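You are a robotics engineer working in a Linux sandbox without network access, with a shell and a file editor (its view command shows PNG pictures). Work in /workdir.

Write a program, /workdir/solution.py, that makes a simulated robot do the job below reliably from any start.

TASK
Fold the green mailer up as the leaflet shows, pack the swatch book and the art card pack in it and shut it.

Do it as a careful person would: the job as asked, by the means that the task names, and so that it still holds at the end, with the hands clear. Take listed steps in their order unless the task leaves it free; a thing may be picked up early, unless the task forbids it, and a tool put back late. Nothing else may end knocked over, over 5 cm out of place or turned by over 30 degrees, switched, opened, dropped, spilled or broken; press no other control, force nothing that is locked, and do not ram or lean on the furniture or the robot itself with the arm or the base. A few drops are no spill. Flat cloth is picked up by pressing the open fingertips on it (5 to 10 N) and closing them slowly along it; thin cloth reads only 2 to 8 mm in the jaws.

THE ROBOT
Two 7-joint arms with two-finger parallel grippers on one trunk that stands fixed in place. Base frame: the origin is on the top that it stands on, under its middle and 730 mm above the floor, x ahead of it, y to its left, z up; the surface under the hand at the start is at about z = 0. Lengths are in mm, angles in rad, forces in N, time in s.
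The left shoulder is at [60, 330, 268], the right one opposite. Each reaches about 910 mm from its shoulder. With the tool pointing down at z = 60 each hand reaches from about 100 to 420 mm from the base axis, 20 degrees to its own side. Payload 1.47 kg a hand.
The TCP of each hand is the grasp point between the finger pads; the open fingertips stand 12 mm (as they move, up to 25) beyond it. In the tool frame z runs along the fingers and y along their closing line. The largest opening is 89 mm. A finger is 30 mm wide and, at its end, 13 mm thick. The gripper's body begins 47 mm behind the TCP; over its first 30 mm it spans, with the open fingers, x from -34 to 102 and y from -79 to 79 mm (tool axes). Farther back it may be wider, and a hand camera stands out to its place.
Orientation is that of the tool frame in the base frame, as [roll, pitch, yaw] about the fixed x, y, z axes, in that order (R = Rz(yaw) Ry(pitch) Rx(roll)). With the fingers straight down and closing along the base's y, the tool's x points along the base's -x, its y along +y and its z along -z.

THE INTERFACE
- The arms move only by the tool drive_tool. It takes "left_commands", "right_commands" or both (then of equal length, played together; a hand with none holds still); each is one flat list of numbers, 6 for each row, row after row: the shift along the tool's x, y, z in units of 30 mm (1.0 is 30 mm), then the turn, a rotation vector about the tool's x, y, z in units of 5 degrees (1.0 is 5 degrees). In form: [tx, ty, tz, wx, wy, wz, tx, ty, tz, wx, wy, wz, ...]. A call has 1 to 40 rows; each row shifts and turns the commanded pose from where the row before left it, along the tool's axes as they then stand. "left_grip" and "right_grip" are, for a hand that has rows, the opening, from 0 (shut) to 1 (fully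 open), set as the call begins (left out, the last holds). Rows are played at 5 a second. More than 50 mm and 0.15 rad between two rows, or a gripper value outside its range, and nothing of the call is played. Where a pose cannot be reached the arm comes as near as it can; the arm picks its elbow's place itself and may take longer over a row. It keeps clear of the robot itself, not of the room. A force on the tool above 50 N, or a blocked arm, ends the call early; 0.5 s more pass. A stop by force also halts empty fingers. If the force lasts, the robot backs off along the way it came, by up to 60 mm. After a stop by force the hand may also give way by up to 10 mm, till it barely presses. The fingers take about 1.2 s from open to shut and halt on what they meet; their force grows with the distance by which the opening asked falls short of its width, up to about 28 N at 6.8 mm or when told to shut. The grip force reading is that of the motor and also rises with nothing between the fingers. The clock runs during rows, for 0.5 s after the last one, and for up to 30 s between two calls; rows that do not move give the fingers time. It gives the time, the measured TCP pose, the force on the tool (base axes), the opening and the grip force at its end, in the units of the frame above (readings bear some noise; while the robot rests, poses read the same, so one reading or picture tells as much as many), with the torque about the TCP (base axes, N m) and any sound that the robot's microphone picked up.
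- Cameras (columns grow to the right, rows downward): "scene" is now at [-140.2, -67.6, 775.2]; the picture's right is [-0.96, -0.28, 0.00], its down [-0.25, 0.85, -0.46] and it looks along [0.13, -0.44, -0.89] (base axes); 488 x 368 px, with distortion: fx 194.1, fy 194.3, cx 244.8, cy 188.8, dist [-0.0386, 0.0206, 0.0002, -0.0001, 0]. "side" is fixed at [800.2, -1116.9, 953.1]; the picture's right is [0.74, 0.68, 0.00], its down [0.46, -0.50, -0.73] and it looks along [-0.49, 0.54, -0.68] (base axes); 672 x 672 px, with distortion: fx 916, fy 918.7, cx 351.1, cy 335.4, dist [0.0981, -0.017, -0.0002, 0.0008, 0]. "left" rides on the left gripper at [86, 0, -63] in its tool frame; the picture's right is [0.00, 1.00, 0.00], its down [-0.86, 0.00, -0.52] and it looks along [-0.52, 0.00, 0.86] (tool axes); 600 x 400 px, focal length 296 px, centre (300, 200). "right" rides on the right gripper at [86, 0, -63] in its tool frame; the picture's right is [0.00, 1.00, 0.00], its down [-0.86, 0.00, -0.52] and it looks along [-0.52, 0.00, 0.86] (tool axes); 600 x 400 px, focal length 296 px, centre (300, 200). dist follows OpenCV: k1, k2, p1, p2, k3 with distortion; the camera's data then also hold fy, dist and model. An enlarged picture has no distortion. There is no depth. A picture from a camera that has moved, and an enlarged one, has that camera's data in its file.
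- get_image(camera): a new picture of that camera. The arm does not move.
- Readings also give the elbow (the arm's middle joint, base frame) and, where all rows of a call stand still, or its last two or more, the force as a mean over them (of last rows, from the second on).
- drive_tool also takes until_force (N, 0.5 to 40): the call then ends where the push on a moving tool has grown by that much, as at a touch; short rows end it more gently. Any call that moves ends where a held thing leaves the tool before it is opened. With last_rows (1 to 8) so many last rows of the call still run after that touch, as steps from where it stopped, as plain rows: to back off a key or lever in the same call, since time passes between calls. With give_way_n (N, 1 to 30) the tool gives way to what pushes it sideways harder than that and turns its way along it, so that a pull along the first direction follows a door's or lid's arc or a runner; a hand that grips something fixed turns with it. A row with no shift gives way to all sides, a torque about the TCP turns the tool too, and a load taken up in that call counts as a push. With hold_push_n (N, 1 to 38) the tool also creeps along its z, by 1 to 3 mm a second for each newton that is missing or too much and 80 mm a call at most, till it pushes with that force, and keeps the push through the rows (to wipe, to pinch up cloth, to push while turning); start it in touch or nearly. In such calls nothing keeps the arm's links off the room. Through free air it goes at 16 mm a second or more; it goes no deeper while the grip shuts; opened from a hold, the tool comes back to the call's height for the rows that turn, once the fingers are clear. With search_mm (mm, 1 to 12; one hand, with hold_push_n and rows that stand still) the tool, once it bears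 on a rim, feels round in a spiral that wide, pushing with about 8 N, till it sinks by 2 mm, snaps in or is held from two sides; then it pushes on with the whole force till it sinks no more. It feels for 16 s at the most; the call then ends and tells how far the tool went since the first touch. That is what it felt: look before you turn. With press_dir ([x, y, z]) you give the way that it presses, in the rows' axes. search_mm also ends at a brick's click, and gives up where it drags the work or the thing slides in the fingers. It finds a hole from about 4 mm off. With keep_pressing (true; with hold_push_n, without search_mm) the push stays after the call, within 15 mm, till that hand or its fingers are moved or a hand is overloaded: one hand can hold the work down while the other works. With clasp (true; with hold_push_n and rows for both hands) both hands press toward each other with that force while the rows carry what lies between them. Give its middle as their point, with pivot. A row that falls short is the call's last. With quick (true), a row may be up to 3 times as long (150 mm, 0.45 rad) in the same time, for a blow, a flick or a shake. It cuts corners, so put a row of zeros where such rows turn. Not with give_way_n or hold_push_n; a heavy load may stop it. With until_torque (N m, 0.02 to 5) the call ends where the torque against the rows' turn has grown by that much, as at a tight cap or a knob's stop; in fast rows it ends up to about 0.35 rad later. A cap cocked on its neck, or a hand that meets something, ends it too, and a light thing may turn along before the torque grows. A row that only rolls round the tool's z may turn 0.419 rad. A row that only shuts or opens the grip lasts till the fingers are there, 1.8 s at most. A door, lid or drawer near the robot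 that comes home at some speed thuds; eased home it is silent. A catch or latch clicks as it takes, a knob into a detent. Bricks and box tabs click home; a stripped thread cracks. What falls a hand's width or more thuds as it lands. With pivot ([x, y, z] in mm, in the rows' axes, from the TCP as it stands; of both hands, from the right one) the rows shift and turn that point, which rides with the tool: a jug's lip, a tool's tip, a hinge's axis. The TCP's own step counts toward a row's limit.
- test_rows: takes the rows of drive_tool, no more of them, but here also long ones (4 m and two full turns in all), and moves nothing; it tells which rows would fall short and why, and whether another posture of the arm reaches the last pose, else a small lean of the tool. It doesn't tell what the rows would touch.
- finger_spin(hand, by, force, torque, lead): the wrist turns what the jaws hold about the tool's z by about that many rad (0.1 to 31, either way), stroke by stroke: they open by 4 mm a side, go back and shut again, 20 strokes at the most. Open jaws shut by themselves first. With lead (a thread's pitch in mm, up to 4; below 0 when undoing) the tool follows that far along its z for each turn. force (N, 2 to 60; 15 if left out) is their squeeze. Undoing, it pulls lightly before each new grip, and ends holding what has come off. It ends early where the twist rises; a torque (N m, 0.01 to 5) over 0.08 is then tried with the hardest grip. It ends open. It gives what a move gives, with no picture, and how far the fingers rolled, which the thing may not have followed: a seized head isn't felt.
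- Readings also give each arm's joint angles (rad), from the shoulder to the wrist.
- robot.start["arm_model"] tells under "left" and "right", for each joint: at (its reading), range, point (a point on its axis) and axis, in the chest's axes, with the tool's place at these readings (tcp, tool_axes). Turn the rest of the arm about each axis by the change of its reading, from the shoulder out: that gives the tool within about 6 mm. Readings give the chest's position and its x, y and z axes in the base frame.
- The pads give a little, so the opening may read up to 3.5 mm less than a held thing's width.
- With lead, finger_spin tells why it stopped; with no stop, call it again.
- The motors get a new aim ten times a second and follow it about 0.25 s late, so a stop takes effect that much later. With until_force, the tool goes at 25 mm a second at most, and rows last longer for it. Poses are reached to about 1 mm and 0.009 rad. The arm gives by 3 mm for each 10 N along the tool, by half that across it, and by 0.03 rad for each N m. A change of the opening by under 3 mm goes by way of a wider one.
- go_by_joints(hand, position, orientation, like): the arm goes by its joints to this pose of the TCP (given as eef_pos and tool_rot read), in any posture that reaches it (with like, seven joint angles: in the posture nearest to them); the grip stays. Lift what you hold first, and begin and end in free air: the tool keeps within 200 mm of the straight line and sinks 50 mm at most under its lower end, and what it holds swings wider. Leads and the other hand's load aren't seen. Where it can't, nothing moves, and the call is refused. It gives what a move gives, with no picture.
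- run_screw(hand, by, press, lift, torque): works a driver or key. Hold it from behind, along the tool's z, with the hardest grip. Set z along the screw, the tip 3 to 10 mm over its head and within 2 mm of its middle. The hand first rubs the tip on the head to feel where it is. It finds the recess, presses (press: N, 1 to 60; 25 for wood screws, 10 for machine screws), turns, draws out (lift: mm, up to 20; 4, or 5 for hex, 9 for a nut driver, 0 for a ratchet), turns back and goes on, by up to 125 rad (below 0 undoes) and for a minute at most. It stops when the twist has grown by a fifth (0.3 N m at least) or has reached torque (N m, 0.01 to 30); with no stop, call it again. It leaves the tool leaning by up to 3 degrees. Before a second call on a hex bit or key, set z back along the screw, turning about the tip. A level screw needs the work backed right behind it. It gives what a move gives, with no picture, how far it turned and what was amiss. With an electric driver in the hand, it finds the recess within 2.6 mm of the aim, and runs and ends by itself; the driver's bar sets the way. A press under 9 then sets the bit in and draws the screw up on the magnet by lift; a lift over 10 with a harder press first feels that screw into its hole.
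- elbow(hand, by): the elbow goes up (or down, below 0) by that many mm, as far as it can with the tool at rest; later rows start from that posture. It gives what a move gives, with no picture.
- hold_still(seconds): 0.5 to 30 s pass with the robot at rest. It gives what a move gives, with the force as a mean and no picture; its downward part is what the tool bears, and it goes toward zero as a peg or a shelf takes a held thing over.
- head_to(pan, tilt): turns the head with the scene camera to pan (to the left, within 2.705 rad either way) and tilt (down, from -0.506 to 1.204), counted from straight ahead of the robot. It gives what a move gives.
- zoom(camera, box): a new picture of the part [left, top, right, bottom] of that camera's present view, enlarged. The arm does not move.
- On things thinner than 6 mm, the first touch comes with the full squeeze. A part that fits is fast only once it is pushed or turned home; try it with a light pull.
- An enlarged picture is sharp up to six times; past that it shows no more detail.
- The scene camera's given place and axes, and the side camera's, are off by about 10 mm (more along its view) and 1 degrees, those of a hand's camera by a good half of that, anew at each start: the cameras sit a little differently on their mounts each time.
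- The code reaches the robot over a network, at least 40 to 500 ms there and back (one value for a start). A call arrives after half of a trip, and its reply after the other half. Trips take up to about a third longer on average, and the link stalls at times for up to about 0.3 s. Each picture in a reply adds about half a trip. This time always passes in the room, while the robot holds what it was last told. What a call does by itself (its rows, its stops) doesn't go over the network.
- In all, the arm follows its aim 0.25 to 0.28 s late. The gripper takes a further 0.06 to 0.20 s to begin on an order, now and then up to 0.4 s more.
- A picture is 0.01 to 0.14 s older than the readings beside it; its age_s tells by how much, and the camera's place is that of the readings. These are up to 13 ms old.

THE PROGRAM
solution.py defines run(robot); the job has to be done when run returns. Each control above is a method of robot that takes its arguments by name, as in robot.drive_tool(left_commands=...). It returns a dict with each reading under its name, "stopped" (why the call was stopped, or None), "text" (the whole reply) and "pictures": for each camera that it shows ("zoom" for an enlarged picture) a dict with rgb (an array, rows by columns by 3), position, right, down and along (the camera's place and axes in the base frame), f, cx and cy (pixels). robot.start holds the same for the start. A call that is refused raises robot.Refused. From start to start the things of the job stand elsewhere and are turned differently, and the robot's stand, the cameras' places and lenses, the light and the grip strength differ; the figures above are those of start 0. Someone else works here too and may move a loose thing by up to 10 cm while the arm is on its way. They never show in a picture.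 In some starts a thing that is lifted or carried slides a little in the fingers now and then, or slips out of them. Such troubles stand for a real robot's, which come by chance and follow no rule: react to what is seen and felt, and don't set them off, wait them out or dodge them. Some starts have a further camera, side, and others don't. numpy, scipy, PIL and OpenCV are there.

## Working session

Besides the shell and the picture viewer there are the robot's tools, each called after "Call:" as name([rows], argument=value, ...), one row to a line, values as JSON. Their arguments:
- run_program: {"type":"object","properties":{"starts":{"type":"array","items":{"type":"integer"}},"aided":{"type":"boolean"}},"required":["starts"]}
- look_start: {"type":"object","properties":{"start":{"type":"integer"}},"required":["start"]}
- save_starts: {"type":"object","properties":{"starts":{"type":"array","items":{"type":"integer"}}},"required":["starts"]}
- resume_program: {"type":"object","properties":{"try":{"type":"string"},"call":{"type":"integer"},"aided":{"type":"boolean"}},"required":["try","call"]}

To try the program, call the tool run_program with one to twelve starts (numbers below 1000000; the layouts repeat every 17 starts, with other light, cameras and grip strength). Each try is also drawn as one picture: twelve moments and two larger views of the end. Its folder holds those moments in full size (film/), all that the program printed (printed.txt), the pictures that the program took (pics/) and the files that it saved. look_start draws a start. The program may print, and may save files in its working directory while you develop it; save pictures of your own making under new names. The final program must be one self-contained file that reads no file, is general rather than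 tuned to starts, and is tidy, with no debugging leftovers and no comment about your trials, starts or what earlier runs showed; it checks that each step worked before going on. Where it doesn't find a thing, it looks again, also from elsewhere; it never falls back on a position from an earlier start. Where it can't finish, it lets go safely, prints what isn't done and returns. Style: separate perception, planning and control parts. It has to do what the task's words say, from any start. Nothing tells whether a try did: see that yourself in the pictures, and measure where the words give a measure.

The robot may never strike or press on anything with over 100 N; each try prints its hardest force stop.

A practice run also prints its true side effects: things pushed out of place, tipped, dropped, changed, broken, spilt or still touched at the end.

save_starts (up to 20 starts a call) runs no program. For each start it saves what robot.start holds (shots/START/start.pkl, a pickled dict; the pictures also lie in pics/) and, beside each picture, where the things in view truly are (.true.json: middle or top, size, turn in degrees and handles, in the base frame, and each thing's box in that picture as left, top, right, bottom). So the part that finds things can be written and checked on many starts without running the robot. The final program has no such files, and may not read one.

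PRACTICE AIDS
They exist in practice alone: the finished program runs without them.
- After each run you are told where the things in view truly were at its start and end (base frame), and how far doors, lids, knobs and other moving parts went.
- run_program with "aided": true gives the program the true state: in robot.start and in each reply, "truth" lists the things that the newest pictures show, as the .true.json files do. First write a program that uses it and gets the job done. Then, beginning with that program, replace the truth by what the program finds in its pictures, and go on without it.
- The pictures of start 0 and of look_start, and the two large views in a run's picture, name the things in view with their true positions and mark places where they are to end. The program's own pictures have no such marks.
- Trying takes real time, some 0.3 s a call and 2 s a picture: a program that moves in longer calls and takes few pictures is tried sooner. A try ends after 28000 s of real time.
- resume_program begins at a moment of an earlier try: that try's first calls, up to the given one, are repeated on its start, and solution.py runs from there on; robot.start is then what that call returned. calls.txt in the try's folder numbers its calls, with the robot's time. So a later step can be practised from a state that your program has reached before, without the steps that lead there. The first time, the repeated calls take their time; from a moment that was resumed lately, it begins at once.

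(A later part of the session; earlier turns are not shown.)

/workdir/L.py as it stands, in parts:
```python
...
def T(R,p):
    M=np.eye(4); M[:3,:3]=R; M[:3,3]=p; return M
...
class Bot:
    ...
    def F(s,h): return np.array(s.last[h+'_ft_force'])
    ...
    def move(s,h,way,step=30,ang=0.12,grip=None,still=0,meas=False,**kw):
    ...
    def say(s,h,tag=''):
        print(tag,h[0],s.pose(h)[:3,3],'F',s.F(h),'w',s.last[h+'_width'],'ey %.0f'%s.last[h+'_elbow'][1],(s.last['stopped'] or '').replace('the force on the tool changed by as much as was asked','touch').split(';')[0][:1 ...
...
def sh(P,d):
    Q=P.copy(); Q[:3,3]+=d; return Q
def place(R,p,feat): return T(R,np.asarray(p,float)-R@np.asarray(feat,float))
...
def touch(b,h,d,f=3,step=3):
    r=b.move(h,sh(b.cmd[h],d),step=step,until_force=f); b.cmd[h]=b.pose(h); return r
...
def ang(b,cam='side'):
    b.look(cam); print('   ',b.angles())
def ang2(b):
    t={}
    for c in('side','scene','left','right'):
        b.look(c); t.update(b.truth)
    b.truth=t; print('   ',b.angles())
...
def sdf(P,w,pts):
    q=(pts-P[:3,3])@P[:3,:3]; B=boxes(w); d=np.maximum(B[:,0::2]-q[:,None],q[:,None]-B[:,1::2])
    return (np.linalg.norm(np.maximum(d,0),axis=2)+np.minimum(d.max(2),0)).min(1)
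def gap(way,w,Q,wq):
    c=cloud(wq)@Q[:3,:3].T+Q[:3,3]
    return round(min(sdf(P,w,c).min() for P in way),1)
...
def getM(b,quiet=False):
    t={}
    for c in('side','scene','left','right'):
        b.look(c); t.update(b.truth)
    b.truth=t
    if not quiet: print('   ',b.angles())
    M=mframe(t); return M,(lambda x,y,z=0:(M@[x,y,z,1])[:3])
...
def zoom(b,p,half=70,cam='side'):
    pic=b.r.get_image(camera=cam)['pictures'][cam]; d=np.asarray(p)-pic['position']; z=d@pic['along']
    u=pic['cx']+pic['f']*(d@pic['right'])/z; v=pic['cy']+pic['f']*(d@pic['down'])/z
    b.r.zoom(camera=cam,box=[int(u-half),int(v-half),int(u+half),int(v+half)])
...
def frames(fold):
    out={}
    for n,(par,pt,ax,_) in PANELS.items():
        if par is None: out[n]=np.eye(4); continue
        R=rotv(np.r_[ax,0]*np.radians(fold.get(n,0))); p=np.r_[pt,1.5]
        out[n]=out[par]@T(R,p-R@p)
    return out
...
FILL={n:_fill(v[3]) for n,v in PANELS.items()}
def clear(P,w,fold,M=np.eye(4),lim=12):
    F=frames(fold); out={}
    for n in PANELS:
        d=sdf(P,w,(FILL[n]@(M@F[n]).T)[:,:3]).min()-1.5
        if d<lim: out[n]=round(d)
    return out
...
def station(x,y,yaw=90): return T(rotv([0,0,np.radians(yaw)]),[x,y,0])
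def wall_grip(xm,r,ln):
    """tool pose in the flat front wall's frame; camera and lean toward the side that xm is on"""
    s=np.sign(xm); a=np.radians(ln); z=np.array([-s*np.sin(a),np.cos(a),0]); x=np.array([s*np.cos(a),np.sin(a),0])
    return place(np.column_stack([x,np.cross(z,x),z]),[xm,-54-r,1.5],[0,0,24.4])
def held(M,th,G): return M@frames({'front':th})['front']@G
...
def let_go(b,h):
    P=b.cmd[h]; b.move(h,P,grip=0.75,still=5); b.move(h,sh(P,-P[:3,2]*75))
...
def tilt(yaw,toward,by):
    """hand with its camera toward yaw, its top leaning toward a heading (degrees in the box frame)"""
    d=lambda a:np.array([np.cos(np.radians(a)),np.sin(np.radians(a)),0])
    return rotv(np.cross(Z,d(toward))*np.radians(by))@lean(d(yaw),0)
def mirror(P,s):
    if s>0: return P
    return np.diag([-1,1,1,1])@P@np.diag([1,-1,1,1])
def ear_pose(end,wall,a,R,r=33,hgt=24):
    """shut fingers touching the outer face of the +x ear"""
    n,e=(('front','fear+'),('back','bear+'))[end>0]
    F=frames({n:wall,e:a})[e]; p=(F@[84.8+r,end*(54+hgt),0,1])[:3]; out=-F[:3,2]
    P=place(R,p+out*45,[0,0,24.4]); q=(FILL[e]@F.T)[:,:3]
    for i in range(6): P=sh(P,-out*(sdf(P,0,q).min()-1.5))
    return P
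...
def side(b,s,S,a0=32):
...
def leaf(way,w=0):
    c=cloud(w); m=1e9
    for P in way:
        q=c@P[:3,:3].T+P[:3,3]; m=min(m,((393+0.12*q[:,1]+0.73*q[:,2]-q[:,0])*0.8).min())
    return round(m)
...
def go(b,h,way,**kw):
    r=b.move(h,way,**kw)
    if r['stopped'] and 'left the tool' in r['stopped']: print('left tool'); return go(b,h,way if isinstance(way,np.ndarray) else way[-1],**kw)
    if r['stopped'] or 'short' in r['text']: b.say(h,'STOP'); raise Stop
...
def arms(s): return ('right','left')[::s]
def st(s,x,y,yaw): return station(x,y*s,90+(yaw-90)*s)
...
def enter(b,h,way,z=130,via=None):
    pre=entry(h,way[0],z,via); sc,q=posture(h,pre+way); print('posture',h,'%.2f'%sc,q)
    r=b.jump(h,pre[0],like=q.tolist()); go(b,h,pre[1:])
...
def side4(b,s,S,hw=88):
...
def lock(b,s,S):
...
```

Call:
resume_program(try="046_start6", call=228, aided=true)

```text
start 6: the program ran to its end; ended at 408 s after 43 calls; force stops 0; side effects: mailer front is still touched; mailer right inner is still touched; picture: runs/047_start6/film.png
truly, at the start (base frame, mm): green mailer middle [265.0, -9.0, 2.0], turned 92.0 degrees; swatch book middle [246.0, -392.0, 9.0], turned 88.0 degrees; green mailer inside top [261.0, -9.0, 3.0], turned 92.0 degrees; art card pack middle [262.0, 266.0, 9.0], turned 38.0 degrees; green mailer right front ear middle [344.0, 104.0, 2.0], turned to -0.0 degrees (shut 90.0, open 0.0); green mailer front wall middle [349.0, -5.0, 2.0], turned to -0.0 degrees (shut 90.0, open 0.0); green mailer right outer wall middle [260.0, 110.0, 2.0], turned to -0.0 degrees (shut 90.0, open 0.0); green mailer right wall top middle [259.0, 144.0, 2.0], turned to 0.0 degrees (shut 90.0, open 0.0); green mailer right inner wall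 middle [257.0, 177.0, 2.0], turned to 0.0 degrees (shut 90.0, open 0.0); green mailer left front ear middle [353.0, -114.0, 2.0], turned to -0.0 degrees (shut 90.0, open 0.0); green mailer left inner wall middle [273.0, -195.0, 2.0], turned to 0.0 degrees (shut 90.0, open 0.0); green mailer right back ear middle [178.0, 96.0, 2.0], turned to 0.0 degrees (shut 90.0, open 0.0); green mailer left wall top middle [272.0, -161.0, 2.0], turned to 0.0 degrees (shut 90.0, open 0.0); green mailer back wall middle [181.0, -12.0, 2.0], turned to -0.0 degrees (shut 90.0, open 0.0); green mailer left outer wall middle [271.0, -128.0, 2.0], turned to -0.0 degrees (shut 90.0, open 0.0); green mailer left back ear middle [187.0, -121.0, 2.0], turned to 0.0 degrees (shut 90.0, open 0.0)
truly, at the end (base frame, mm): green mailer middle [223.0, 23.0, 2.0], turned 112.0 degrees; swatch book middle [246.0, -392.0, 9.0], turned 88.0 degrees; green mailer inside top [219.0, 22.0, 3.0], turned 112.0 degrees; art card pack middle [262.0, 266.0, 9.0], turned 38.0 degrees; green mailer right front ear middle [220.0, 114.0, 32.0], turned to 89.4 degrees (shut 90.0, open 0.0); green mailer right inner wall middle [194.0, 94.0, 37.0], turned to 105.1 degrees (shut 90.0, open 0.0); green mailer front wall middle [274.0, 44.0, 32.0], turned to 87.9 degrees (shut 90.0, open 0.0); green mailer right wall top middle [191.0, 103.0, 64.0], turned to 61.7 degrees (shut 90.0, open 0.0); green mailer right outer wall middle [190.0, 106.0, 32.0], turned to 89.1 degrees (shut 90.0, open 0.0); green mailer left front ear middle [292.0, -55.0, 32.0], turned to 55.9 degrees (shut 90.0, open 0.0); green mailer right back ear middle [160.0, 90.0, 33.0], turned to 89.3 degrees (shut 90.0, open 0.0); green mailer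 left back ear middle [224.0, -73.0, 34.0], turned to 76.3 degrees (shut 90.0, open 0.0); green mailer left lid wing middle [196.0, -94.0, 115.0], turned to -0.2 degrees (shut 90.0, open 0.0); green mailer left outer wall middle [267.0, -87.0, 4.0], turned to 2.5 degrees (shut 90.0, open 0.0); green mailer left wall top middle [279.0, -118.0, 7.0], turned to 27.4 degrees (shut 90.0, open 0.0); green mailer back wall middle [169.0, 2.0, 32.0], turned to 83.2 degrees (shut 90.0, open 0.0)
truly, parts that move: green mailer right front ear turns from 90 (shut) to 0 (open) degrees: -0 at the start, -0 to 89.5 on the way, 89.4 at the end; green mailer front wall turns from 90 (shut) to 0 (open) degrees: -0 at the start, -0 to 89 on the way, 87.9 at the end; green mailer right outer wall turns from 90 (shut) to 0 (open) degrees: -0 at the start, -0 to 89.8 on the way, 89.1 at the end; green mailer right wall top turns from 90 (shut) to 0 (open) degrees: 0 at the start, 0 to 75 on the way, 61.7 at the end; green mailer right inner wall turns from 90 (shut) to 0 (open) degrees: 0 at the start, 0 to 106.8 on the way, 105.1 at the end; green mailer left front ear turns from 90 (shut) to 0 (open) degrees: -0 at the start, -1 to 136.4 on the way, 55.9 at the end; green mailer left inner wall turns from 90 (shut) to 0 (open) degrees: 0 at the start, -0.9 to 6.2 on the way, -0.9 at the end; green mailer right back ear turns from 90 (shut) to 0 (open) degrees: 0 at the start, 0 to 89.7 on the way, 89.3 at the end
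 outer+=89 top+=62 inner+=105 bear-=76 fear-=72 outer-=2 top-=27 ?back,lid,tuck,wing+ M=[223.0, 23.0, 2.0] 112.0 tilt 0
 r [257.1 -40.8  86.7] F [-0.6  0.2 -0.4] w 59.8 ey -292 
    front=88 back=84 bear+=89 fear+=89 outer+=89 top+=62 inner+=105 bear-=76 fear-=72 outer-=2 ?tuck,wing+,top-,inner- M=[223.0, 23.0, 2.0] 112.0 tilt 0
(46, 44) r [257.9 -40.2  64.7] F [ 0.5 -0.4 -0.4] w 55.5 ey -288 
    front=88 back=84 bear+=89 fear+=89 outer+=89 top+=62 inner+=105 bear-=76 fear-=75 outer-=2 top-=27 ?lid,tuck,wing+,inner- M=[223.0, 23.0, 2.0] 112.0 tilt 0
(56, 28) r [258.6 -43.4  51.7] F [-0.7  0.4 -0.3] w 41.8 ey -283 
    front=88 back=84 bear+=89 fear+=89 outer+=89 top+=62 inner+=105 bear-=79 fear-=79 outer-=2 top-=27 ?lid,tuck,wing+,inner- M=[223.0, 23.0, 2.0] 112.0 tilt 0
(68, 20) r [258.7 -48.1  44.5] F [ 0.4 -0.8  0.8] w 26.4 ey -286 
    front=88 back=84 bear+=89 fear+=89 outer+=89 top+=62 inner+=105 bear-=83 fear-=83 outer-=2 top-=27 ?lid,tuck,wing+,inner- M=[223.0, 23.0, 2.0] 112.0 tilt 0
 r [241.7 -59.3  46.1] F [ 0.5  0.  -0.4] w 15.6 ey -279 
    front=88 back=84 bear+=89 fear+=89 outer+=89 top+=62 inner+=105 bear-=84 fear-=72 outer-=2 top-=27 ?lid,tuck,wing+,inner- M=[223.0, 23.0, 2.0] 112.0 tilt 0
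21 r [241.8 -59.   41.4] F [0.2 0.1 0.3] w 15.6 ey -276 
18 r [242.7 -59.4  39.8] F [-0.7 -1.2  2.4] w 15.6 ey -277 
15 r [242.7 -58.6  37.3] F [-1.7 -2.   6.8] w 16.1 ey -276 
12 r [242.  -59.7  35.3] F [-1.7 -2.6  6.4] w 16.1 ey -276 
9 r [242.4 -59.2  33.8] F [-4.5 -4.6 16.2] w 16.1 ey -276 
6 r [242.7 -59.3  33. ] F [-8.6 -8.5 24. ] w 16.1 ey -273 
    front=89 back=84 bear+=89 fear+=89 outer+=89 top+=62 inner+=105 bear-=83 fear-=69 outer-=2 top-=27 ?lid,tuck,wing+,inner- M=[224.0, 24.0, 2.0] 112.0 tilt 0
 r [242.  -58.8  32.7] F [-9.1 -7.  25.1] w 11.8 ey -273 
    front=89 back=84 bear+=89 fear+=89 outer+=89 top+=62 inner+=105 bear-=87 fear-=72 outer-=2 top-=27 ?lid,tuck,wing+,inner- M=[225.0, 24.0, 2.0] 112.0 tilt 0
 r [241.5 -59.8  32.1] F [ -8.9 -10.2  25.1] w 3.1 ey -276 
    front=89 back=83 bear+=89 fear+=89 outer+=89 top+=62 inner+=105 bear-=90 fear-=77 outer-=2 top-=27 ?lid,tuck,wing+,inner- M=[225.0, 25.0, 2.0] 112.0 tilt 0
    front=89 back=83 bear+=89 fear+=89 outer+=89 top+=62 inner+=105 bear-=76 fear-=63 outer-=2 top-=27 ?lid,tuck,wing+,inner- M=[225.0, 24.0, 2.0] 113.0 tilt 0
    front=88 back=83 bear+=89 fear+=89 outer+=89 top+=62 inner+=105 bear-=76 fear-=56 outer-=2 top-=27 ?lid,tuck,wing+,inner- M=[223.0, 23.0, 2.0] 112.0 tilt 0
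```

```bash
cd /workdir && head -12 runs/047_start6/printed.txt; ls runs/047_start6/pics | grep side.png | head -8; python3 - <<'EOF'
from PIL import Image
import glob
f=sorted(glob.glob('runs/047_start6/pics/*side.png'))[:4]
ims=[Image.open(x).crop((280,150,640,450)).resize((720,600),Image.LANCZOS) for x in f]
m=Image.new('RGB',(1440,1200))
for k,i in enumerate(ims): m.paste(i,((k%2)*720,(k//2)*600))
m.resize((1200,1000)).save('v/m.png')
EOF
```

```text
posture right 0.61 [-0.1 -0.5  0.5  2.7  0.3  0.9 -0.2]
    front=85 back=84 bear+=89 fear+=89 outer+=89 top+=61 inner+=106 ?tuck,bear-,fear-,wing- M=[222.0, 24.0, 15.0] 112.0 tilt 8
    front=88 back=84 bear+=89 fear+=89 outer+=89 top+=62 inner+=105 bear-=76 fear-=72 outer-=12 top-=7 inner-=6 ?lid,tuck,wing+,wing- M=[223.0, 23.0, 2.0] 112.0 tilt 0
up r [262.4 -67.9 128. ] F [-0.7  0.4  0.3] w 0.0 ey -301 
    front=88 back=84 bear+=89 fear+=89 outer+=89 top+=62 inner+=105 bear-=76 fear-=72 outer-=2 ?tuck,wing+,top-,inner- M=[223.0, 23.0, 2.0] 112.0 tilt 0
    front=88 bear+=89 fear+=89 outer+=89 top+=62 inner+=105 bear-=76 fear-=72 outer-=2 top-=27 ?back,lid,tuck,wing+ M=[223.0, 23.0, 2.0] 112.0 tilt 0
 r [257.1 -40.8  86.7] F [-0.6  0.2 -0.4] w 59.8 ey -292 
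    front=88 back=84 bear+=89 fear+=89 outer+=89 top+=62 inner+=105 bear-=76 fear-=72 outer-=2 ?tuck,wing+,top-,inner- M=[223.0, 23.0, 2.0] 112.0 tilt 0
(46, 44) r [257.9 -40.2  64.7] F [ 0.5 -0.4 -0.4] w 55.5 ey -288 
    front=88 back=84 bear+=89 fear+=89 outer+=89 top+=62 inner+=105 bear-=76 fear-=75 outer-=2 top-=27 ?lid,tuck,wing+,inner- M=[223.0, 23.0, 2.0] 112.0 tilt 0
(56, 28) r [258.6 -43.4  51.7] F [-0.7  0.4 -0.3] w 41.8 ey -283 
    front=88 back=84 bear+=89 fear+=89 outer+=89 top+=62 inner+=105 bear-=79 fear-=79 outer-=2 top-=27 ?lid,tuck,wing+,inner- M=[223.0, 23.0, 2.0] 112.0 tilt 0
271_side.png
277_side.png
280_side.png
282_side.png
286_side.png
288_side.png
290_side.png
292_side.png
```

View /workdir/v/m.png

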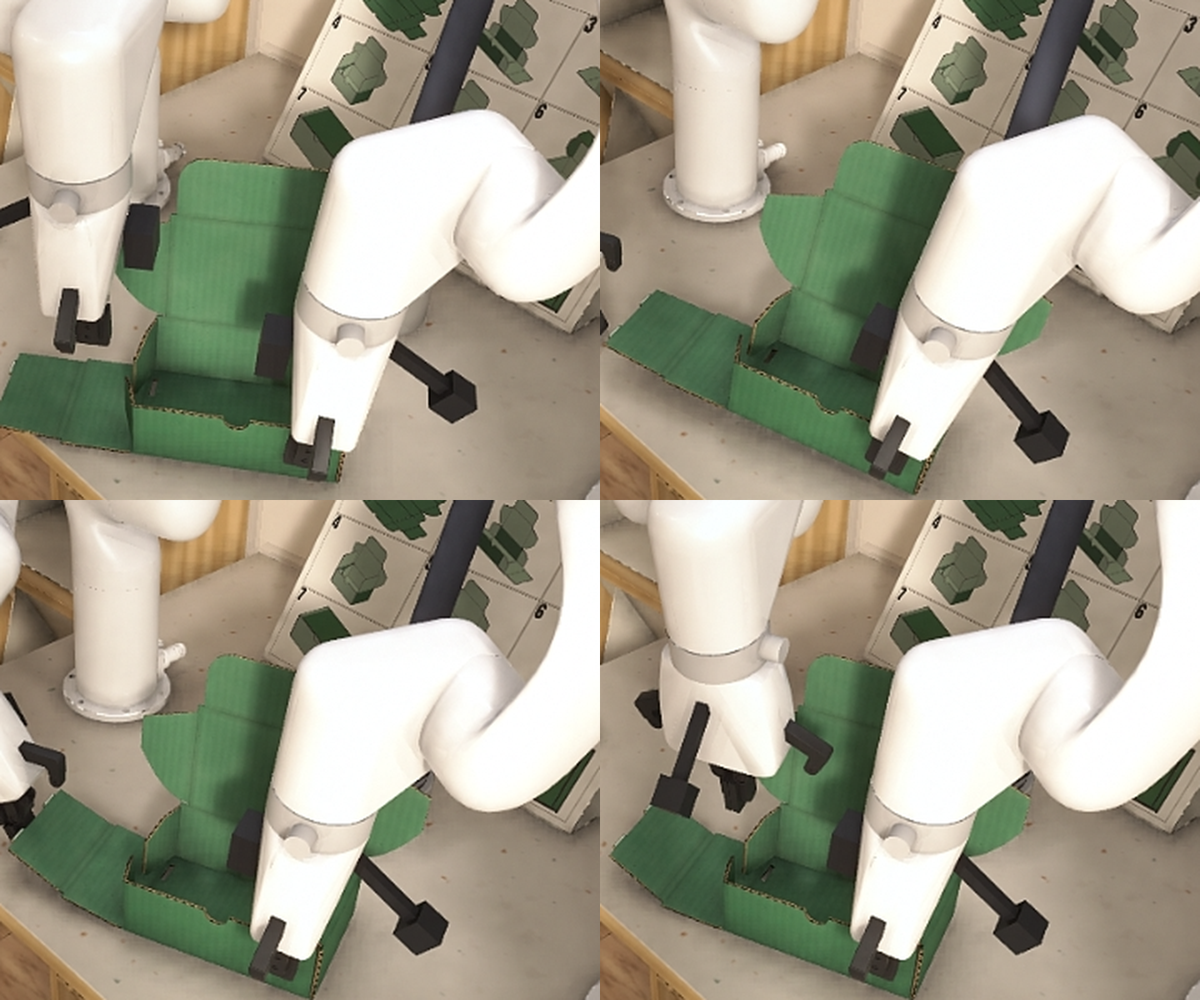

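```bash
cd /workdir
cat >> lib4.py <<'EOF'
def bear5(back=84,top=172):
    f=lambda a,v:np.interp(a,[0,90,170],v)
    return [ear_pose(1,back,a,tilt(0,f(a,[-8,-65,-75]),f(a,[34,32,36])),f(a,[46,34,30]),f(a,[20,24,24])) for a in np.linspace(-42,top,15)]
def fear5(wall=86,top=172):
    f=lambda a,v:np.interp(a,[0,90,170],v)
    return [ear_pose(-1,wall,a,tilt(0,f(a,[-90,-60,-20]),f(a,[8,10,10])),f(a,[33,33,28])) for a in np.linspace(-15,top,13)]
def wgrip(s): return wall_grip(-48*s,24,7)
def ears5(b,s,S,hb=104,hf=80,top=172,bk=84):
    A,B=arms(s); G=wgrip(s); w=lambda P:S@mirror(P,s)
    go(b,A,held(S,hb,G),step=15); way=[w(P) for P in bear5(bk,top)]; ex=S[:3,0]*s; ang(b)
    fw=[w(P) for P in fear5(hf,top)]
    p1=[sh(way[0],ex*35+Z*70),sh(way[0],ex*20+Z*15)]+way; p2=way[::-1][:8]+[sh(way[7],ex*45+Z*50)]
    p3=[sh(fw[0],Z*70+ex*10)]+fw; p4=fw[::-1][:7]+[sh(fw[6],ex*25+Z*70)]
    enter(b,B,p1+p2+p3+p4); go(b,B,p1[1:3],grip=0)
    go(b,B,way[:-3],step=12); b.say(B,'bear'); ang(b)
    for P in way[-3:]: go(b,B,P,step=8); b.say(B,'bear'); ang(b)
    go(b,B,p2,step=20); ang(b)
    go(b,A,held(S,hf,G),step=15)
    go(b,B,p3[:2]); go(b,B,fw[:-3],step=12); b.say(B,'fear'); ang(b)
    for P in fw[-3:]: go(b,B,P,step=8); b.say(B,'fear'); ang(b)
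    go(b,B,p4,step=20); ang(b)
EOF
cat > exp.py <<'EOF'
def job(b):
    S=station(222,25,90)
    go(b,'left',T(b.cmd['left'][:3,:3],[330,250,200]))
    go(b,'right',held(S,86,wall_grip(-55,24,5)),step=15); let_go(b,'right'); go(b,'right',sh(b.cmd['right'],[60,-200,60]))
    M,W=getM(b); G=wgrip(-1); P=held(M,86,G); up=-P[:3,2]
    S1=st(-1,222,-25,52); S2=st(-1,222,-25,68)
    enter(b,'left',[sh(P,up*70),P,held(S1,88,G),held(S2,88,G)])
    b.move('left',b.cmd['left'],grip=0.6,still=3); go(b,'left',P); b.move('left',P,grip=0,still=6); b.say('left','grip')
    ears5(b,-1,S1,86,86)
    side4(b,-1,S2,86)
EOF
sh mk; cat > t5.py <<'EOF'
from L import *
I=np.eye(4)
for hb in(86,104):
  H=held(I,hb,wgrip(1))
  for a,P in list(zip(np.linspace(-42,172,15),bear5()))[8::2]: print(round(a),P[:3,3],clear(P,0,{'front':hb,'back':84,'bear+':a},lim=8),gap([P],0,H,3))
H=held(I,86,wgrip(1))
for a,P in list(zip(np.linspace(-15,172,13),fear5()))[4::2]: print(round(a),P[:3,3],clear(P,0,{'front':86,'back':84,'bear+':88,'fear+':a},lim=8),gap([P],0,H,3))
print(clear(H,3,{'front':86,'back':84,'outer-':90,'top-':75,'inner-':104}))
EOF
python3 t5.py
```

```text
80 [116.5  14.   48.9] {'bear+': 0, 'fear+': 7, 'wing+': -3} 82.0
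111 [94.7  7.3 49.7] {'front': 5, 'bear+': 0, 'fear+': 3, 'wing+': 6} 54.8
141 [74.4 11.8 48.8] {'front': -4, 'lid': 7, 'bear+': 0, 'fear+': -5, 'wing+': 5} 33.2
172 [60.4 27.5 46.7] {'front': -13, 'back': 3, 'lid': -4, 'bear+': 0, 'fear+': 1, 'wing+': -5} 18.0
80 [116.5  14.   48.9] {'bear+': 0, 'wing+': -3} 81.9
111 [94.7  7.3 49.7] {'front': 0, 'bear+': 0, 'fear+': 1, 'wing+': 6} 54.4
141 [74.4 11.8 48.8] {'front': 1, 'lid': 7, 'bear+': 0, 'fear+': 2, 'wing+': 5} 31.7
172 [60.4 27.5 46.7] {'front': -7, 'back': 3, 'lid': -4, 'bear+': 0, 'fear+': -7, 'wing+': -5} 15.6
47 [123.5 -49.2  50.2] {'fear+': 0} 68.3
78 [111.8 -30.9  51.5] {'fear+': 0} 59.1
110 [ 96.2 -22.2  52. ] {'fear+': 0, 'wing+': 4} 46.6
141 [ 78.2 -23.4  51.9] {'lid': 3, 'fear+': 0, 'wing+': 2} 31.3
172 [ 63.3 -37.2  50.9] {'front': 5, 'fear+': 0} 18.4
{'front': -16, 'top-': 10, 'inner-': 10}
```

```bash
cd /workdir && cat > t6.py <<'EOF'
from L import *
import itertools
I=np.eye(4)
def ev(a,yaw,tw,by,r,hg,hb,fe):
    P=ear_pose(1,84,a,tilt(yaw,tw,by),r,hg); fold={'front':hb,'back':84,'bear+':a,'fear+':fe}; F=frames(fold)
    d={n:sdf(P,0,(FILL[n]@F[n].T)[:,:3]).min()-1.5 for n in('front','lid','wing+','fear+','base')}
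    d['hand']=gap([P],0,held(I,hb,wgrip(1)),3)-8
    return min(d.values()),d
for a in(120,145,170):
    out=[]
    for yaw,tw,by,hg in itertools.product((-60,-45,-30,-15,0,20),(-90,-70,-50),(20,26,32,38),(24,36)):
        m,d=ev(a,yaw,tw,by,30,hg,86,0); out.append((m,yaw,tw,by,hg,{k:round(v) for k,v in d.items()}))
    out.sort(key=lambda t:-t[0]); print(a); [print('  ',o) for o in out[:5]]
EOF
python3 t6.py
```

```text
120
   (np.float64(21.572180177472784), -60, -50, 32, 36, {'front': 27, 'lid': 25, 'wing+': 22, 'fear+': 24, 'base': 30, 'hand': 26})
   (np.float64(17.540477954114245), -60, -50, 38, 36, {'front': 21, 'lid': 25, 'wing+': 24, 'fear+': 18, 'base': 28, 'hand': 31})
   (np.float64(15.924512704974259), -60, -50, 26, 24, {'front': 21, 'lid': 32, 'wing+': 16, 'fear+': 21, 'base': 20, 'hand': 25})
   (np.float64(15.096741551544667), -60, -50, 32, 24, {'front': 15, 'lid': 32, 'wing+': 22, 'fear+': 15, 'base': 18, 'hand': 30})
   (np.float64(14.450019178070592), -45, -50, 38, 36, {'front': 14, 'lid': 21, 'wing+': 17, 'fear+': 15, 'base': 27, 'hand': 43})
145
   (np.float64(9.399999999999999), -45, -70, 32, 36, {'front': 11, 'lid': 17, 'wing+': 12, 'fear+': 13, 'base': 27, 'hand': 9})
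   (np.float64(8.642089626343344), -60, -50, 32, 36, {'front': 24, 'lid': 16, 'wing+': 9, 'fear+': 14, 'base': 28, 'hand': 11})
   (np.float64(7.383441975674224), -45, -50, 38, 36, {'front': 12, 'lid': 16, 'wing+': 11, 'fear+': 7, 'base': 27, 'hand': 30})
   (np.float64(6.75680720909487), -60, -50, 38, 36, {'front': 21, 'lid': 17, 'wing+': 14, 'fear+': 7, 'base': 26, 'hand': 16})
   (np.float64(6.625929229024273), -45, -50, 32, 36, {'front': 19, 'lid': 17, 'wing+': 7, 'fear+': 16, 'base': 29, 'hand': 24})
170
   (np.float64(1.532317885475262), -60, -50, 32, 36, {'front': 13, 'lid': 10, 'wing+': 2, 'fear+': 7, 'base': 27, 'hand': 4})
   (np.float64(0.36702839374385965), -45, -70, 32, 36, {'front': 10, 'lid': 10, 'wing+': 0, 'fear+': 6, 'base': 26, 'hand': 2})
   (np.float64(-1.0303355217661405), -30, -70, 38, 36, {'front': -1, 'lid': 10, 'wing+': 1, 'fear+': 5, 'base': 24, 'hand': 19})
   (np.float64(-1.0634771939782723), -45, -50, 38, 36, {'front': 12, 'lid': 10, 'wing+': 4, 'fear+': -1, 'base': 26, 'hand': 21})
   (np.float64(-1.1928257453763766), -45, -50, 32, 36, {'front': 19, 'lid': 10, 'wing+': -1, 'fear+': 8, 'base': 28, 'hand': 14})
```

```bash
cd /workdir && cat >> lib4.py <<'EOF'
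def bear5(back=84,top=172):
    f=lambda a,v:np.interp(a,[0,80,130],v)
    return [ear_pose(1,back,a,tilt(f(a,[0,-35,-52]),f(a,[-8,-45,-57]),f(a,[34,33,34])),f(a,[46,35,31]),f(a,[20,30,36])) for a in np.linspace(-42,top,15)]
EOF
sh mk; python3 t5.py; cat > t6.py <<'EOF'
from L import *
I=np.eye(4)
for a,P in list(zip(np.linspace(-42,172,15),bear5()))[:9]: print(round(a),P[:3,3],clear(P,0,{'front':86,'back':84,'bear+':a},lim=8),leaf([st(1,222,-25,52)@P]))
EOF
python3 t6.py
```

```text
80 [120.6  16.9  55.1] {'bear+': 0} 86.2
111 [99.3  9.8 59.2] {'bear+': 0} 52.2
141 [76.7 16.3 60.7] {'bear+': 0} 23.4
172 [63.9 25.4 59.7] {'back': 3, 'bear+': 0, 'fear+': 2, 'wing+': 5} 11.6
80 [120.6  16.9  55.1] {'bear+': 0} 85.7
111 [99.3  9.8 59.2] {'bear+': 0} 57.8
141 [76.7 16.3 60.7] {'bear+': 0} 32.1
172 [63.9 25.4 59.7] {'back': 3, 'bear+': 0, 'wing+': 5} 20.0
47 [123.5 -49.2  50.2] {'fear+': 0} 68.3
78 [111.8 -30.9  51.5] {'fear+': 0} 59.1
110 [ 96.2 -22.2  52. ] {'fear+': 0, 'wing+': 4} 46.6
141 [ 78.2 -23.4  51.9] {'lid': 3, 'fear+': 0, 'wing+': 2} 31.3
172 [ 63.3 -37.2  50.9] {'front': 5, 'fear+': 0} 18.4
{'front': -16, 'top-': 10, 'inner-': 10}
-42 [113.2 106.2  36.2] {'bear+': 0, 'wing+': -8} 103
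-27 [129.   95.3  37.3] {'bear+': 0, 'wing+': -1} 90
-11 [139.4  82.9  38.6] {'bear+': 0, 'wing+': 4} 78
4 [144.9  69.9  40.4] {'bear+': 0} 65
19 [145.   56.2  43.7] {'bear+': 0} 50
34 [141.9  43.4  46.8] {'bear+': 0} 38
50 [136.6  32.8  49.7] {'bear+': 0} 28
65 [129.2  23.8  52.5] {'bear+': 0} 23
80 [120.6  16.9  55.1] {'bear+': 0} 20
```

Call:
resume_program(try="045_start6", call=195, aided=true)

```text
start 6: the program ran to its end; ended at 408 s after 79 calls; force stops 0; side effects: mailer front is still touched; mailer right inner is still touched; picture: runs/048_start6/film.png
truly, at the start (base frame, mm): green mailer middle [265.0, -9.0, 2.0], turned 92.0 degrees; swatch book middle [246.0, -392.0, 9.0], turned 88.0 degrees; green mailer inside top [261.0, -9.0, 3.0], turned 92.0 degrees; art card pack middle [262.0, 266.0, 9.0], turned 38.0 degrees; green mailer right front ear middle [344.0, 104.0, 2.0], turned to -0.0 degrees (shut 90.0, open 0.0); green mailer front wall middle [349.0, -5.0, 2.0], turned to -0.0 degrees (shut 90.0, open 0.0); green mailer right outer wall middle [260.0, 110.0, 2.0], turned to -0.0 degrees (shut 90.0, open 0.0); green mailer right wall top middle [259.0, 144.0, 2.0], turned to 0.0 degrees (shut 90.0, open 0.0); green mailer right inner wall middle [257.0, 177.0, 2.0], turned to 0.0 degrees (shut 90.0, open 0.0); green mailer left front ear middle [353.0, -114.0, 2.0], turned to -0.0 degrees (shut 90.0, open 0.0); green mailer left inner wall middle [273.0, -195.0, 2.0], turned to 0.0 degrees (shut 90.0, open 0.0); green mailer right back ear middle [178.0, 96.0, 2.0], turned to 0.0 degrees (shut 90.0, open 0.0); green mailer left wall top middle [272.0, -161.0, 2.0], turned to 0.0 degrees (shut 90.0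, open 0.0); green mailer back wall middle [181.0, -12.0, 2.0], turned to -0.0 degrees (shut 90.0, open 0.0); green mailer left outer wall middle [271.0, -128.0, 2.0], turned to -0.0 degrees (shut 90.0, open 0.0); green mailer left back ear middle [187.0, -121.0, 2.0], turned to 0.0 degrees (shut 90.0, open 0.0)
truly, at the end (base frame, mm): green mailer middle [225.0, 21.0, 2.0], turned 112.0 degrees; swatch book middle [246.0, -392.0, 9.0], turned 88.0 degrees; green mailer inside top [222.0, 20.0, 3.0], turned 112.0 degrees; art card pack middle [262.0, 266.0, 9.0], turned 38.0 degrees; green mailer right front ear middle [224.0, 112.0, 32.0], turned to 89.3 degrees (shut 90.0, open 0.0); green mailer front wall middle [278.0, 42.0, 32.0], turned to 86.1 degrees (shut 90.0, open 0.0); green mailer right inner wall middle [198.0, 90.0, 37.0], turned to 102.5 degrees (shut 90.0, open 0.0); green mailer left inner wall middle [262.0, -70.0, 70.0], turned to 49.5 degrees (shut 90.0, open 0.0); green mailer right wall top middle [193.0, 101.0, 64.0], turned to 61.0 degrees (shut 90.0, open 0.0); green mailer right outer wall middle [192.0, 104.0, 32.0], turned to 88.8 degrees (shut 90.0, open 0.0); green mailer left front ear middle [287.0, -46.0, 32.0], turned to 89.0 degrees (shut 90.0, open 0.0); green mailer left wall top middle [272.0, -95.0, 53.0], turned to 52.0 degrees (shut 90.0, open 0.0); green mailer right back ear middle [163.0, 88.0, 33.0], turned to 89.3 degrees (shut 90.0, open 0.0); green mailer left outer wall middle [266.0, -78.0, 26.0], turned to 51.4 degrees (shut 90.0, open 0.0); green mailer left lid wing middle [197.0, -97.0, 114.0], turned to -6.9 degrees (shut 90.0, open 0.0); green mailer left back ear middle [226.0, -71.0, 33.0], turned to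 88.7 degrees (shut 90.0, open 0.0)
truly, parts that move: green mailer right front ear turns from 90 (shut) to 0 (open) degrees: -0 at the start, -0 to 89.5 on the way, 89.3 at the end; green mailer front wall turns from 90 (shut) to 0 (open) degrees: -0 at the start, -0 to 88.1 on the way, 86.1 at the end; green mailer right outer wall turns from 90 (shut) to 0 (open) degrees: -0 at the start, -0 to 89.8 on the way, 88.8 at the end; green mailer right wall top turns from 90 (shut) to 0 (open) degrees: 0 at the start, 0 to 75 on the way, 61 at the end; green mailer right inner wall turns from 90 (shut) to 0 (open) degrees: 0 at the start, 0 to 107.3 on the way, 102.5 at the end; green mailer left front ear turns from 90 (shut) to 0 (open) degrees: -0 at the start, -1 to 167.8 on the way, 89 at the end; green mailer left inner wall turns from 90 (shut) to 0 (open) degrees: 0 at the start, 0 to 87.4 on the way, 49.5 at the end; green mailer right back ear turns from 90 (shut) to 0 (open) degrees: 0 at the start, 0 to 89.7 on the way, 89.3 at the end
=86 fear+=89 outer+=89 top+=61 inner+=103 bear-=89 fear-=89 wing-=-7 outer-=88 top-=6 inner-=6 ?back,tuck,bear+,wing+ M=[225.0, 21.0, 2.0] 112.0 tilt 0
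    front=86 back=82 fear+=89 outer+=89 top+=61 inner+=103 bear-=89 fear-=89 wing-=-7 outer-=88 top-=4 inner-=4 ?lid,tuck,bear+,wing+ M=[225.0, 21.0, 2.0] 112.0 tilt 0
 r [257.2 -40.6  86.7] F [ 1.  -0.7  2.5] w 60.6 ey -290 
    front=86 fear+=89 outer+=89 top+=61 inner+=103 bear-=90 fear-=90 wing-=-7 outer-=90 top-=77 inner-=14 ?back,tuck,bear+,wing+ M=[225.0, 21.0, 2.0] 112.0 tilt 0
(46, 44) r [257.  -40.4  64.6] F [-0.4  0.5  1.3] w 56.4 ey -289 
    front=86 back=83 fear+=89 outer+=89 top+=61 inner+=103 bear-=90 fear-=90 wing-=-7 outer-=90 top-=85 inner-=35 ?lid,tuck,bear+,wing+ M=[225.0, 21.0, 2.0] 112.0 tilt 0
(56, 28) r [258.  -43.2  51.2] F [0.2 1.8 1.7] w 41.8 ey -284 
    front=86 back=84 fear+=89 outer+=89 top+=61 inner+=102 bear-=90 fear-=90 wing-=-7 outer-=90 top-=89 inner-=52 ?lid,tuck,bear+,wing+ M=[225.0, 21.0, 2.0] 112.0 tilt 0
(68, 20) r [261.1 -47.9  44.9] F [0.3 1.6 1.4] w 26.9 ey -284 
    front=86 back=84 fear+=89 outer+=89 top+=61 inner+=102 bear-=90 fear-=90 wing-=-7 outer-=90 top-=90 inner-=69 ?lid,tuck,bear+,wing+ M=[226.0, 21.0, 2.0] 112.0 tilt 0
 r [242.5 -58.4  50.7] F [-2.4  1.6 10.6] w 20.9 ey -282 
    front=86 back=84 fear+=89 outer+=89 top+=61 inner+=102 bear-=89 fear-=89 wing-=-7 outer-=89 top-=88 inner-=77 ?lid,tuck,bear+,wing+ M=[225.0, 21.0, 2.0] 112.0 tilt 0
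21 r [242.6 -57.8  49.4] F [-5.3 -2.5 27.5] w 20.9 ey -281 
    front=86 back=84 fear+=89 outer+=89 top+=61 inner+=102 bear-=90 fear-=90 wing-=-7 outer-=90 top-=85 inner-=80 ?lid,tuck,bear+,wing+ M=[226.0, 21.0, 2.0] 112.0 tilt 0
 r [242.9 -58.1  49.2] F [-3.5 -2.9 26.7] w 19.6 ey -280 
    front=86 back=84 fear+=89 outer+=89 top+=61 inner+=102 bear-=90 fear-=90 wing-=-7 outer-=90 top-=81 inner-=86 ?lid,tuck,bear+,wing+ M=[226.0, 21.0, 2.0] 112.0 tilt 0
 r [243.  -58.1  49.2] F [-3.5 -2.3 25.3] w 19.1 ey -280 
    front=86 back=84 fear+=89 outer+=89 top+=61 inner+=102 bear-=90 fear-=90 wing-=-7 outer-=90 top-=80 inner-=87 ?lid,tuck,bear+,wing+ M=[226.0, 21.0, 2.0] 112.0 tilt 0
    front=86 back=84 fear+=89 outer+=89 top+=61 inner+=102 bear-=89 fear-=89 wing-=-7 outer-=89 top-=80 inner-=84 ?lid,tuck,bear+,wing+ M=[226.0, 21.0, 2.0] 112.0 tilt 0
    front=86 back=84 bear+=89 fear+=89 outer+=89 top+=61 inner+=102 bear-=89 fear-=89 wing-=-7 outer-=51 top-=52 inner-=50 ?lid,tuck,wing+ M=[225.0, 21.0, 2.0] 112.0 tilt 0
```

```bash
cd /workdir && cat > pr <<'EOF'
f=$(ls -d runs/* | tail -1); echo $f; tail -1 $f/calls.txt; sed 's/ ?[a-z,+-]*//' $f/printed.txt | cut -c1-170 | head -${1:-200}
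EOF
sh pr
```

```text
runs/048_start6
274 408.0 s get_image
    front=86 bear+=90 fear+=90 outer+=90 top+=74 inner+=105 bear-=-13 M=[221.0, 24.0, 2.0] 90.0 tilt 0
posture left 0.59 [ 0.3 -0.4  0.5  2.7  0.2  0.8  2.2]
grip l [279.1  73.6  48.8] F [-0.7  0.7  0.9] w 2.7 ey 298 
    front=85 back=82 fear+=90 outer+=90 top+=73 inner+=106 bear-=-13 M=[226.0, 21.0, 2.0] 128.0 tilt 1
posture right 0.52 [ 0.3 -0.4  0.5  2.7  0.3  0.8  1.5]
bear r [265.5 -51.1  60. ] F [ 0.6 -0.8  0. ] w 0.2 ey -258 
    front=85 back=82 fear+=90 outer+=90 top+=72 inner+=107 bear-=130 wing-=-7 M=[226.0, 22.0, 2.0] 128.0 tilt 1
bear r [257.  -46.3  60.7] F [0.7 0.5 0.6] w 0.2 ey -256 
    front=85 back=82 fear+=90 outer+=90 top+=72 inner+=107 bear-=142 wing-=-7 M=[226.0, 22.0, 2.0] 128.0 tilt 1
bear r [249.7 -41.6  60. ] F [ 0.7  0.1 -0.7] w 0.2 ey -256 
    front=85 back=82 fear+=90 outer+=90 top+=72 inner+=107 bear-=153 wing-=-7 M=[225.0, 22.0, 2.0] 128.0 tilt 1
bear r [241.9 -40.8  59.3] F [0.7 0.6 0.5] w 0.2 ey -257 
    front=85 back=82 fear+=90 outer+=90 top+=72 inner+=107 bear-=166 wing-=-7 M=[225.0, 22.0, 2.0] 128.0 tilt 1
    front=85 back=82 fear+=90 outer+=90 top+=72 inner+=107 bear-=89 wing-=-7 M=[226.0, 22.0, 2.0] 128.0 tilt 1
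fear r [292.  -33.4  52.7] F [ 2.1 -2.2  0.2] w 0.2 ey -278 
    front=85 back=82 fear+=90 outer+=90 top+=72 inner+=107 bear-=89 fear-=123 wing-=-7 M=[226.0, 23.0, 2.0] 128.0 tilt 0
fear r [288.8 -23.5  52.5] F [ 0.1 -3.1  2. ] w 0.2 ey -275 
    front=86 back=82 fear+=90 outer+=90 top+=72 inner+=107 bear-=89 fear-=136 wing-=-7 M=[227.0, 24.0, 2.0] 129.0 tilt 0
fear r [288.3 -14.8  52. ] F [-1.2 -5.5  5. ] w 0.2 ey -276 
    front=85 back=82 fear+=90 outer+=90 top+=72 inner+=107 bear-=89 fear-=147 wing-=-7 M=[228.0, 24.0, 2.0] 130.0 tilt 0
fear r [289.5  -2.2  50.9] F [-0.5 -0.8  0.2] w 0.2 ey -267 
    front=85 back=82 fear+=90 outer+=90 top+=72 inner+=107 bear-=89 fear-=168 wing-=-7 M=[227.0, 22.0, 2.0] 128.0 tilt 1
    front=85 back=82 fear+=90 outer+=90 top+=72 inner+=107 bear-=89 fear-=89 wing-=-7 M=[226.0, 22.0, 2.0] 128.0 tilt 1
posture right 0.61 [-0.1 -0.5  0.5  2.7  0.3  0.9 -0.2]
    front=82 back=82 fear+=89 outer+=89 top+=60 inner+=103 fear-=89 M=[226.0, 21.0, 15.0] 112.0 tilt 8
    front=86 back=82 fear+=89 outer+=89 top+=60 inner+=103 bear-=89 fear-=89 outer-=13 top-=7 inner-=6 M=[225.0, 21.0, 2.0] 112.0 tilt 0
up r [261.9 -68.6 127.7] F [-0.9 -0.4 -1.1] w 0.2 ey -302 
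    front=86 fear+=89 outer+=89 top+=61 inner+=103 bear-=89 fear-=89 wing-=-7 outer-=88 top-=6 inner-=6 M=[225.0, 21.0, 2.0] 112.0 tilt 0
    front=86 back=82 fear+=89 outer+=89 top+=61 inner+=103 bear-=89 fear-=89 wing-=-7 outer-=88 top-=4 inner-=4 M=[225.0, 21.0, 2.0] 112.0 tilt 0
 r [257.2 -40.6  86.7] F [ 1.  -0.7  2.5] w 60.6 ey -290 
    front=86 fear+=89 outer+=89 top+=61 inner+=103 bear-=90 fear-=90 wing-=-7 outer-=90 top-=77 inner-=14 M=[225.0, 21.0, 2.0] 112.0 tilt 0
(46, 44) r [257.  -40.4  64.6] F [-0.4  0.5  1.3] w 56.4 ey -289 
    front=86 back=83 fear+=89 outer+=89 top+=61 inner+=103 bear-=90 fear-=90 wing-=-7 outer-=90 top-=85 inner-=35 M=[225.0, 21.0, 2.0] 112.0 tilt 0
(56, 28) r [258.  -43.2  51.2] F [0.2 1.8 1.7] w 41.8 ey -284 
    front=86 back=84 fear+=89 outer+=89 top+=61 inner+=102 bear-=90 fear-=90 wing-=-7 outer-=90 top-=89 inner-=52 M=[225.0, 21.0, 2.0] 112.0 tilt 0
(68, 20) r [261.1 -47.9  44.9] F [0.3 1.6 1.4] w 26.9 ey -284 
    front=86 back=84 fear+=89 outer+=89 top+=61 inner+=102 bear-=90 fear-=90 wing-=-7 outer-=90 top-=90 inner-=69 M=[226.0, 21.0, 2.0] 112.0 tilt 0
 r [242.5 -58.4  50.7] F [-2.4  1.6 10.6] w 20.9 ey -282 
    front=86 back=84 fear+=89 outer+=89 top+=61 inner+=102 bear-=89 fear-=89 wing-=-7 outer-=89 top-=88 inner-=77 M=[225.0, 21.0, 2.0] 112.0 tilt 0
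21 r [242.6 -57.8  49.4] F [-5.3 -2.5 27.5] w 20.9 ey -281 
    front=86 back=84 fear+=89 outer+=89 top+=61 inner+=102 bear-=90 fear-=90 wing-=-7 outer-=90 top-=85 inner-=80 M=[226.0, 21.0, 2.0] 112.0 tilt 0
 r [242.9 -58.1  49.2] F [-3.5 -2.9 26.7] w 19.6 ey -280 
    front=86 back=84 fear+=89 outer+=89 top+=61 inner+=102 bear-=90 fear-=90 wing-=-7 outer-=90 top-=81 inner-=86 M=[226.0, 21.0, 2.0] 112.0 tilt 0
 r [243.  -58.1  49.2] F [-3.5 -2.3 25.3] w 19.1 ey -280 
    front=86 back=84 fear+=89 outer+=89 top+=61 inner+=102 bear-=90 fear-=90 wing-=-7 outer-=90 top-=80 inner-=87 M=[226.0, 21.0, 2.0] 112.0 tilt 0
    front=86 back=84 fear+=89 outer+=89 top+=61 inner+=102 bear-=89 fear-=89 wing-=-7 outer-=89 top-=80 inner-=84 M=[226.0, 21.0, 2.0] 112.0 tilt 0
    front=86 back=84 bear+=89 fear+=89 outer+=89 top+=61 inner+=102 bear-=89 fear-=89 wing-=-7 outer-=51 top-=52 inner-=50 M=[225.0, 21.0, 2.0] 112.0 tilt 0
```

```bash
cd /workdir
cat > exp.py <<'EOF'
def job(b):
    S=st(1,222,-25,65); B='left'
    P=S@place(tilt(-90,-90,10),[84,0,66],[0,0,24.4])
    go(b,B,[sh(P,Z*60)],grip=0); go(b,B,sh(P,Z*6),still=4); touch(b,B,-Z*15,3); b.say(B); ang(b)
    for i in range(7):
        r=go(b,B,sh(b.cmd[B],-Z*2),step=2); b.say(B); ang(b)
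        if b.F(B)[2]>33: break
    zoom(b,P[:3,3],60)
    go(b,B,sh(P,Z*60)); ang2(b); zoom(b,P[:3,3],60)
EOF
sh mk
```

```text
(no output)
```

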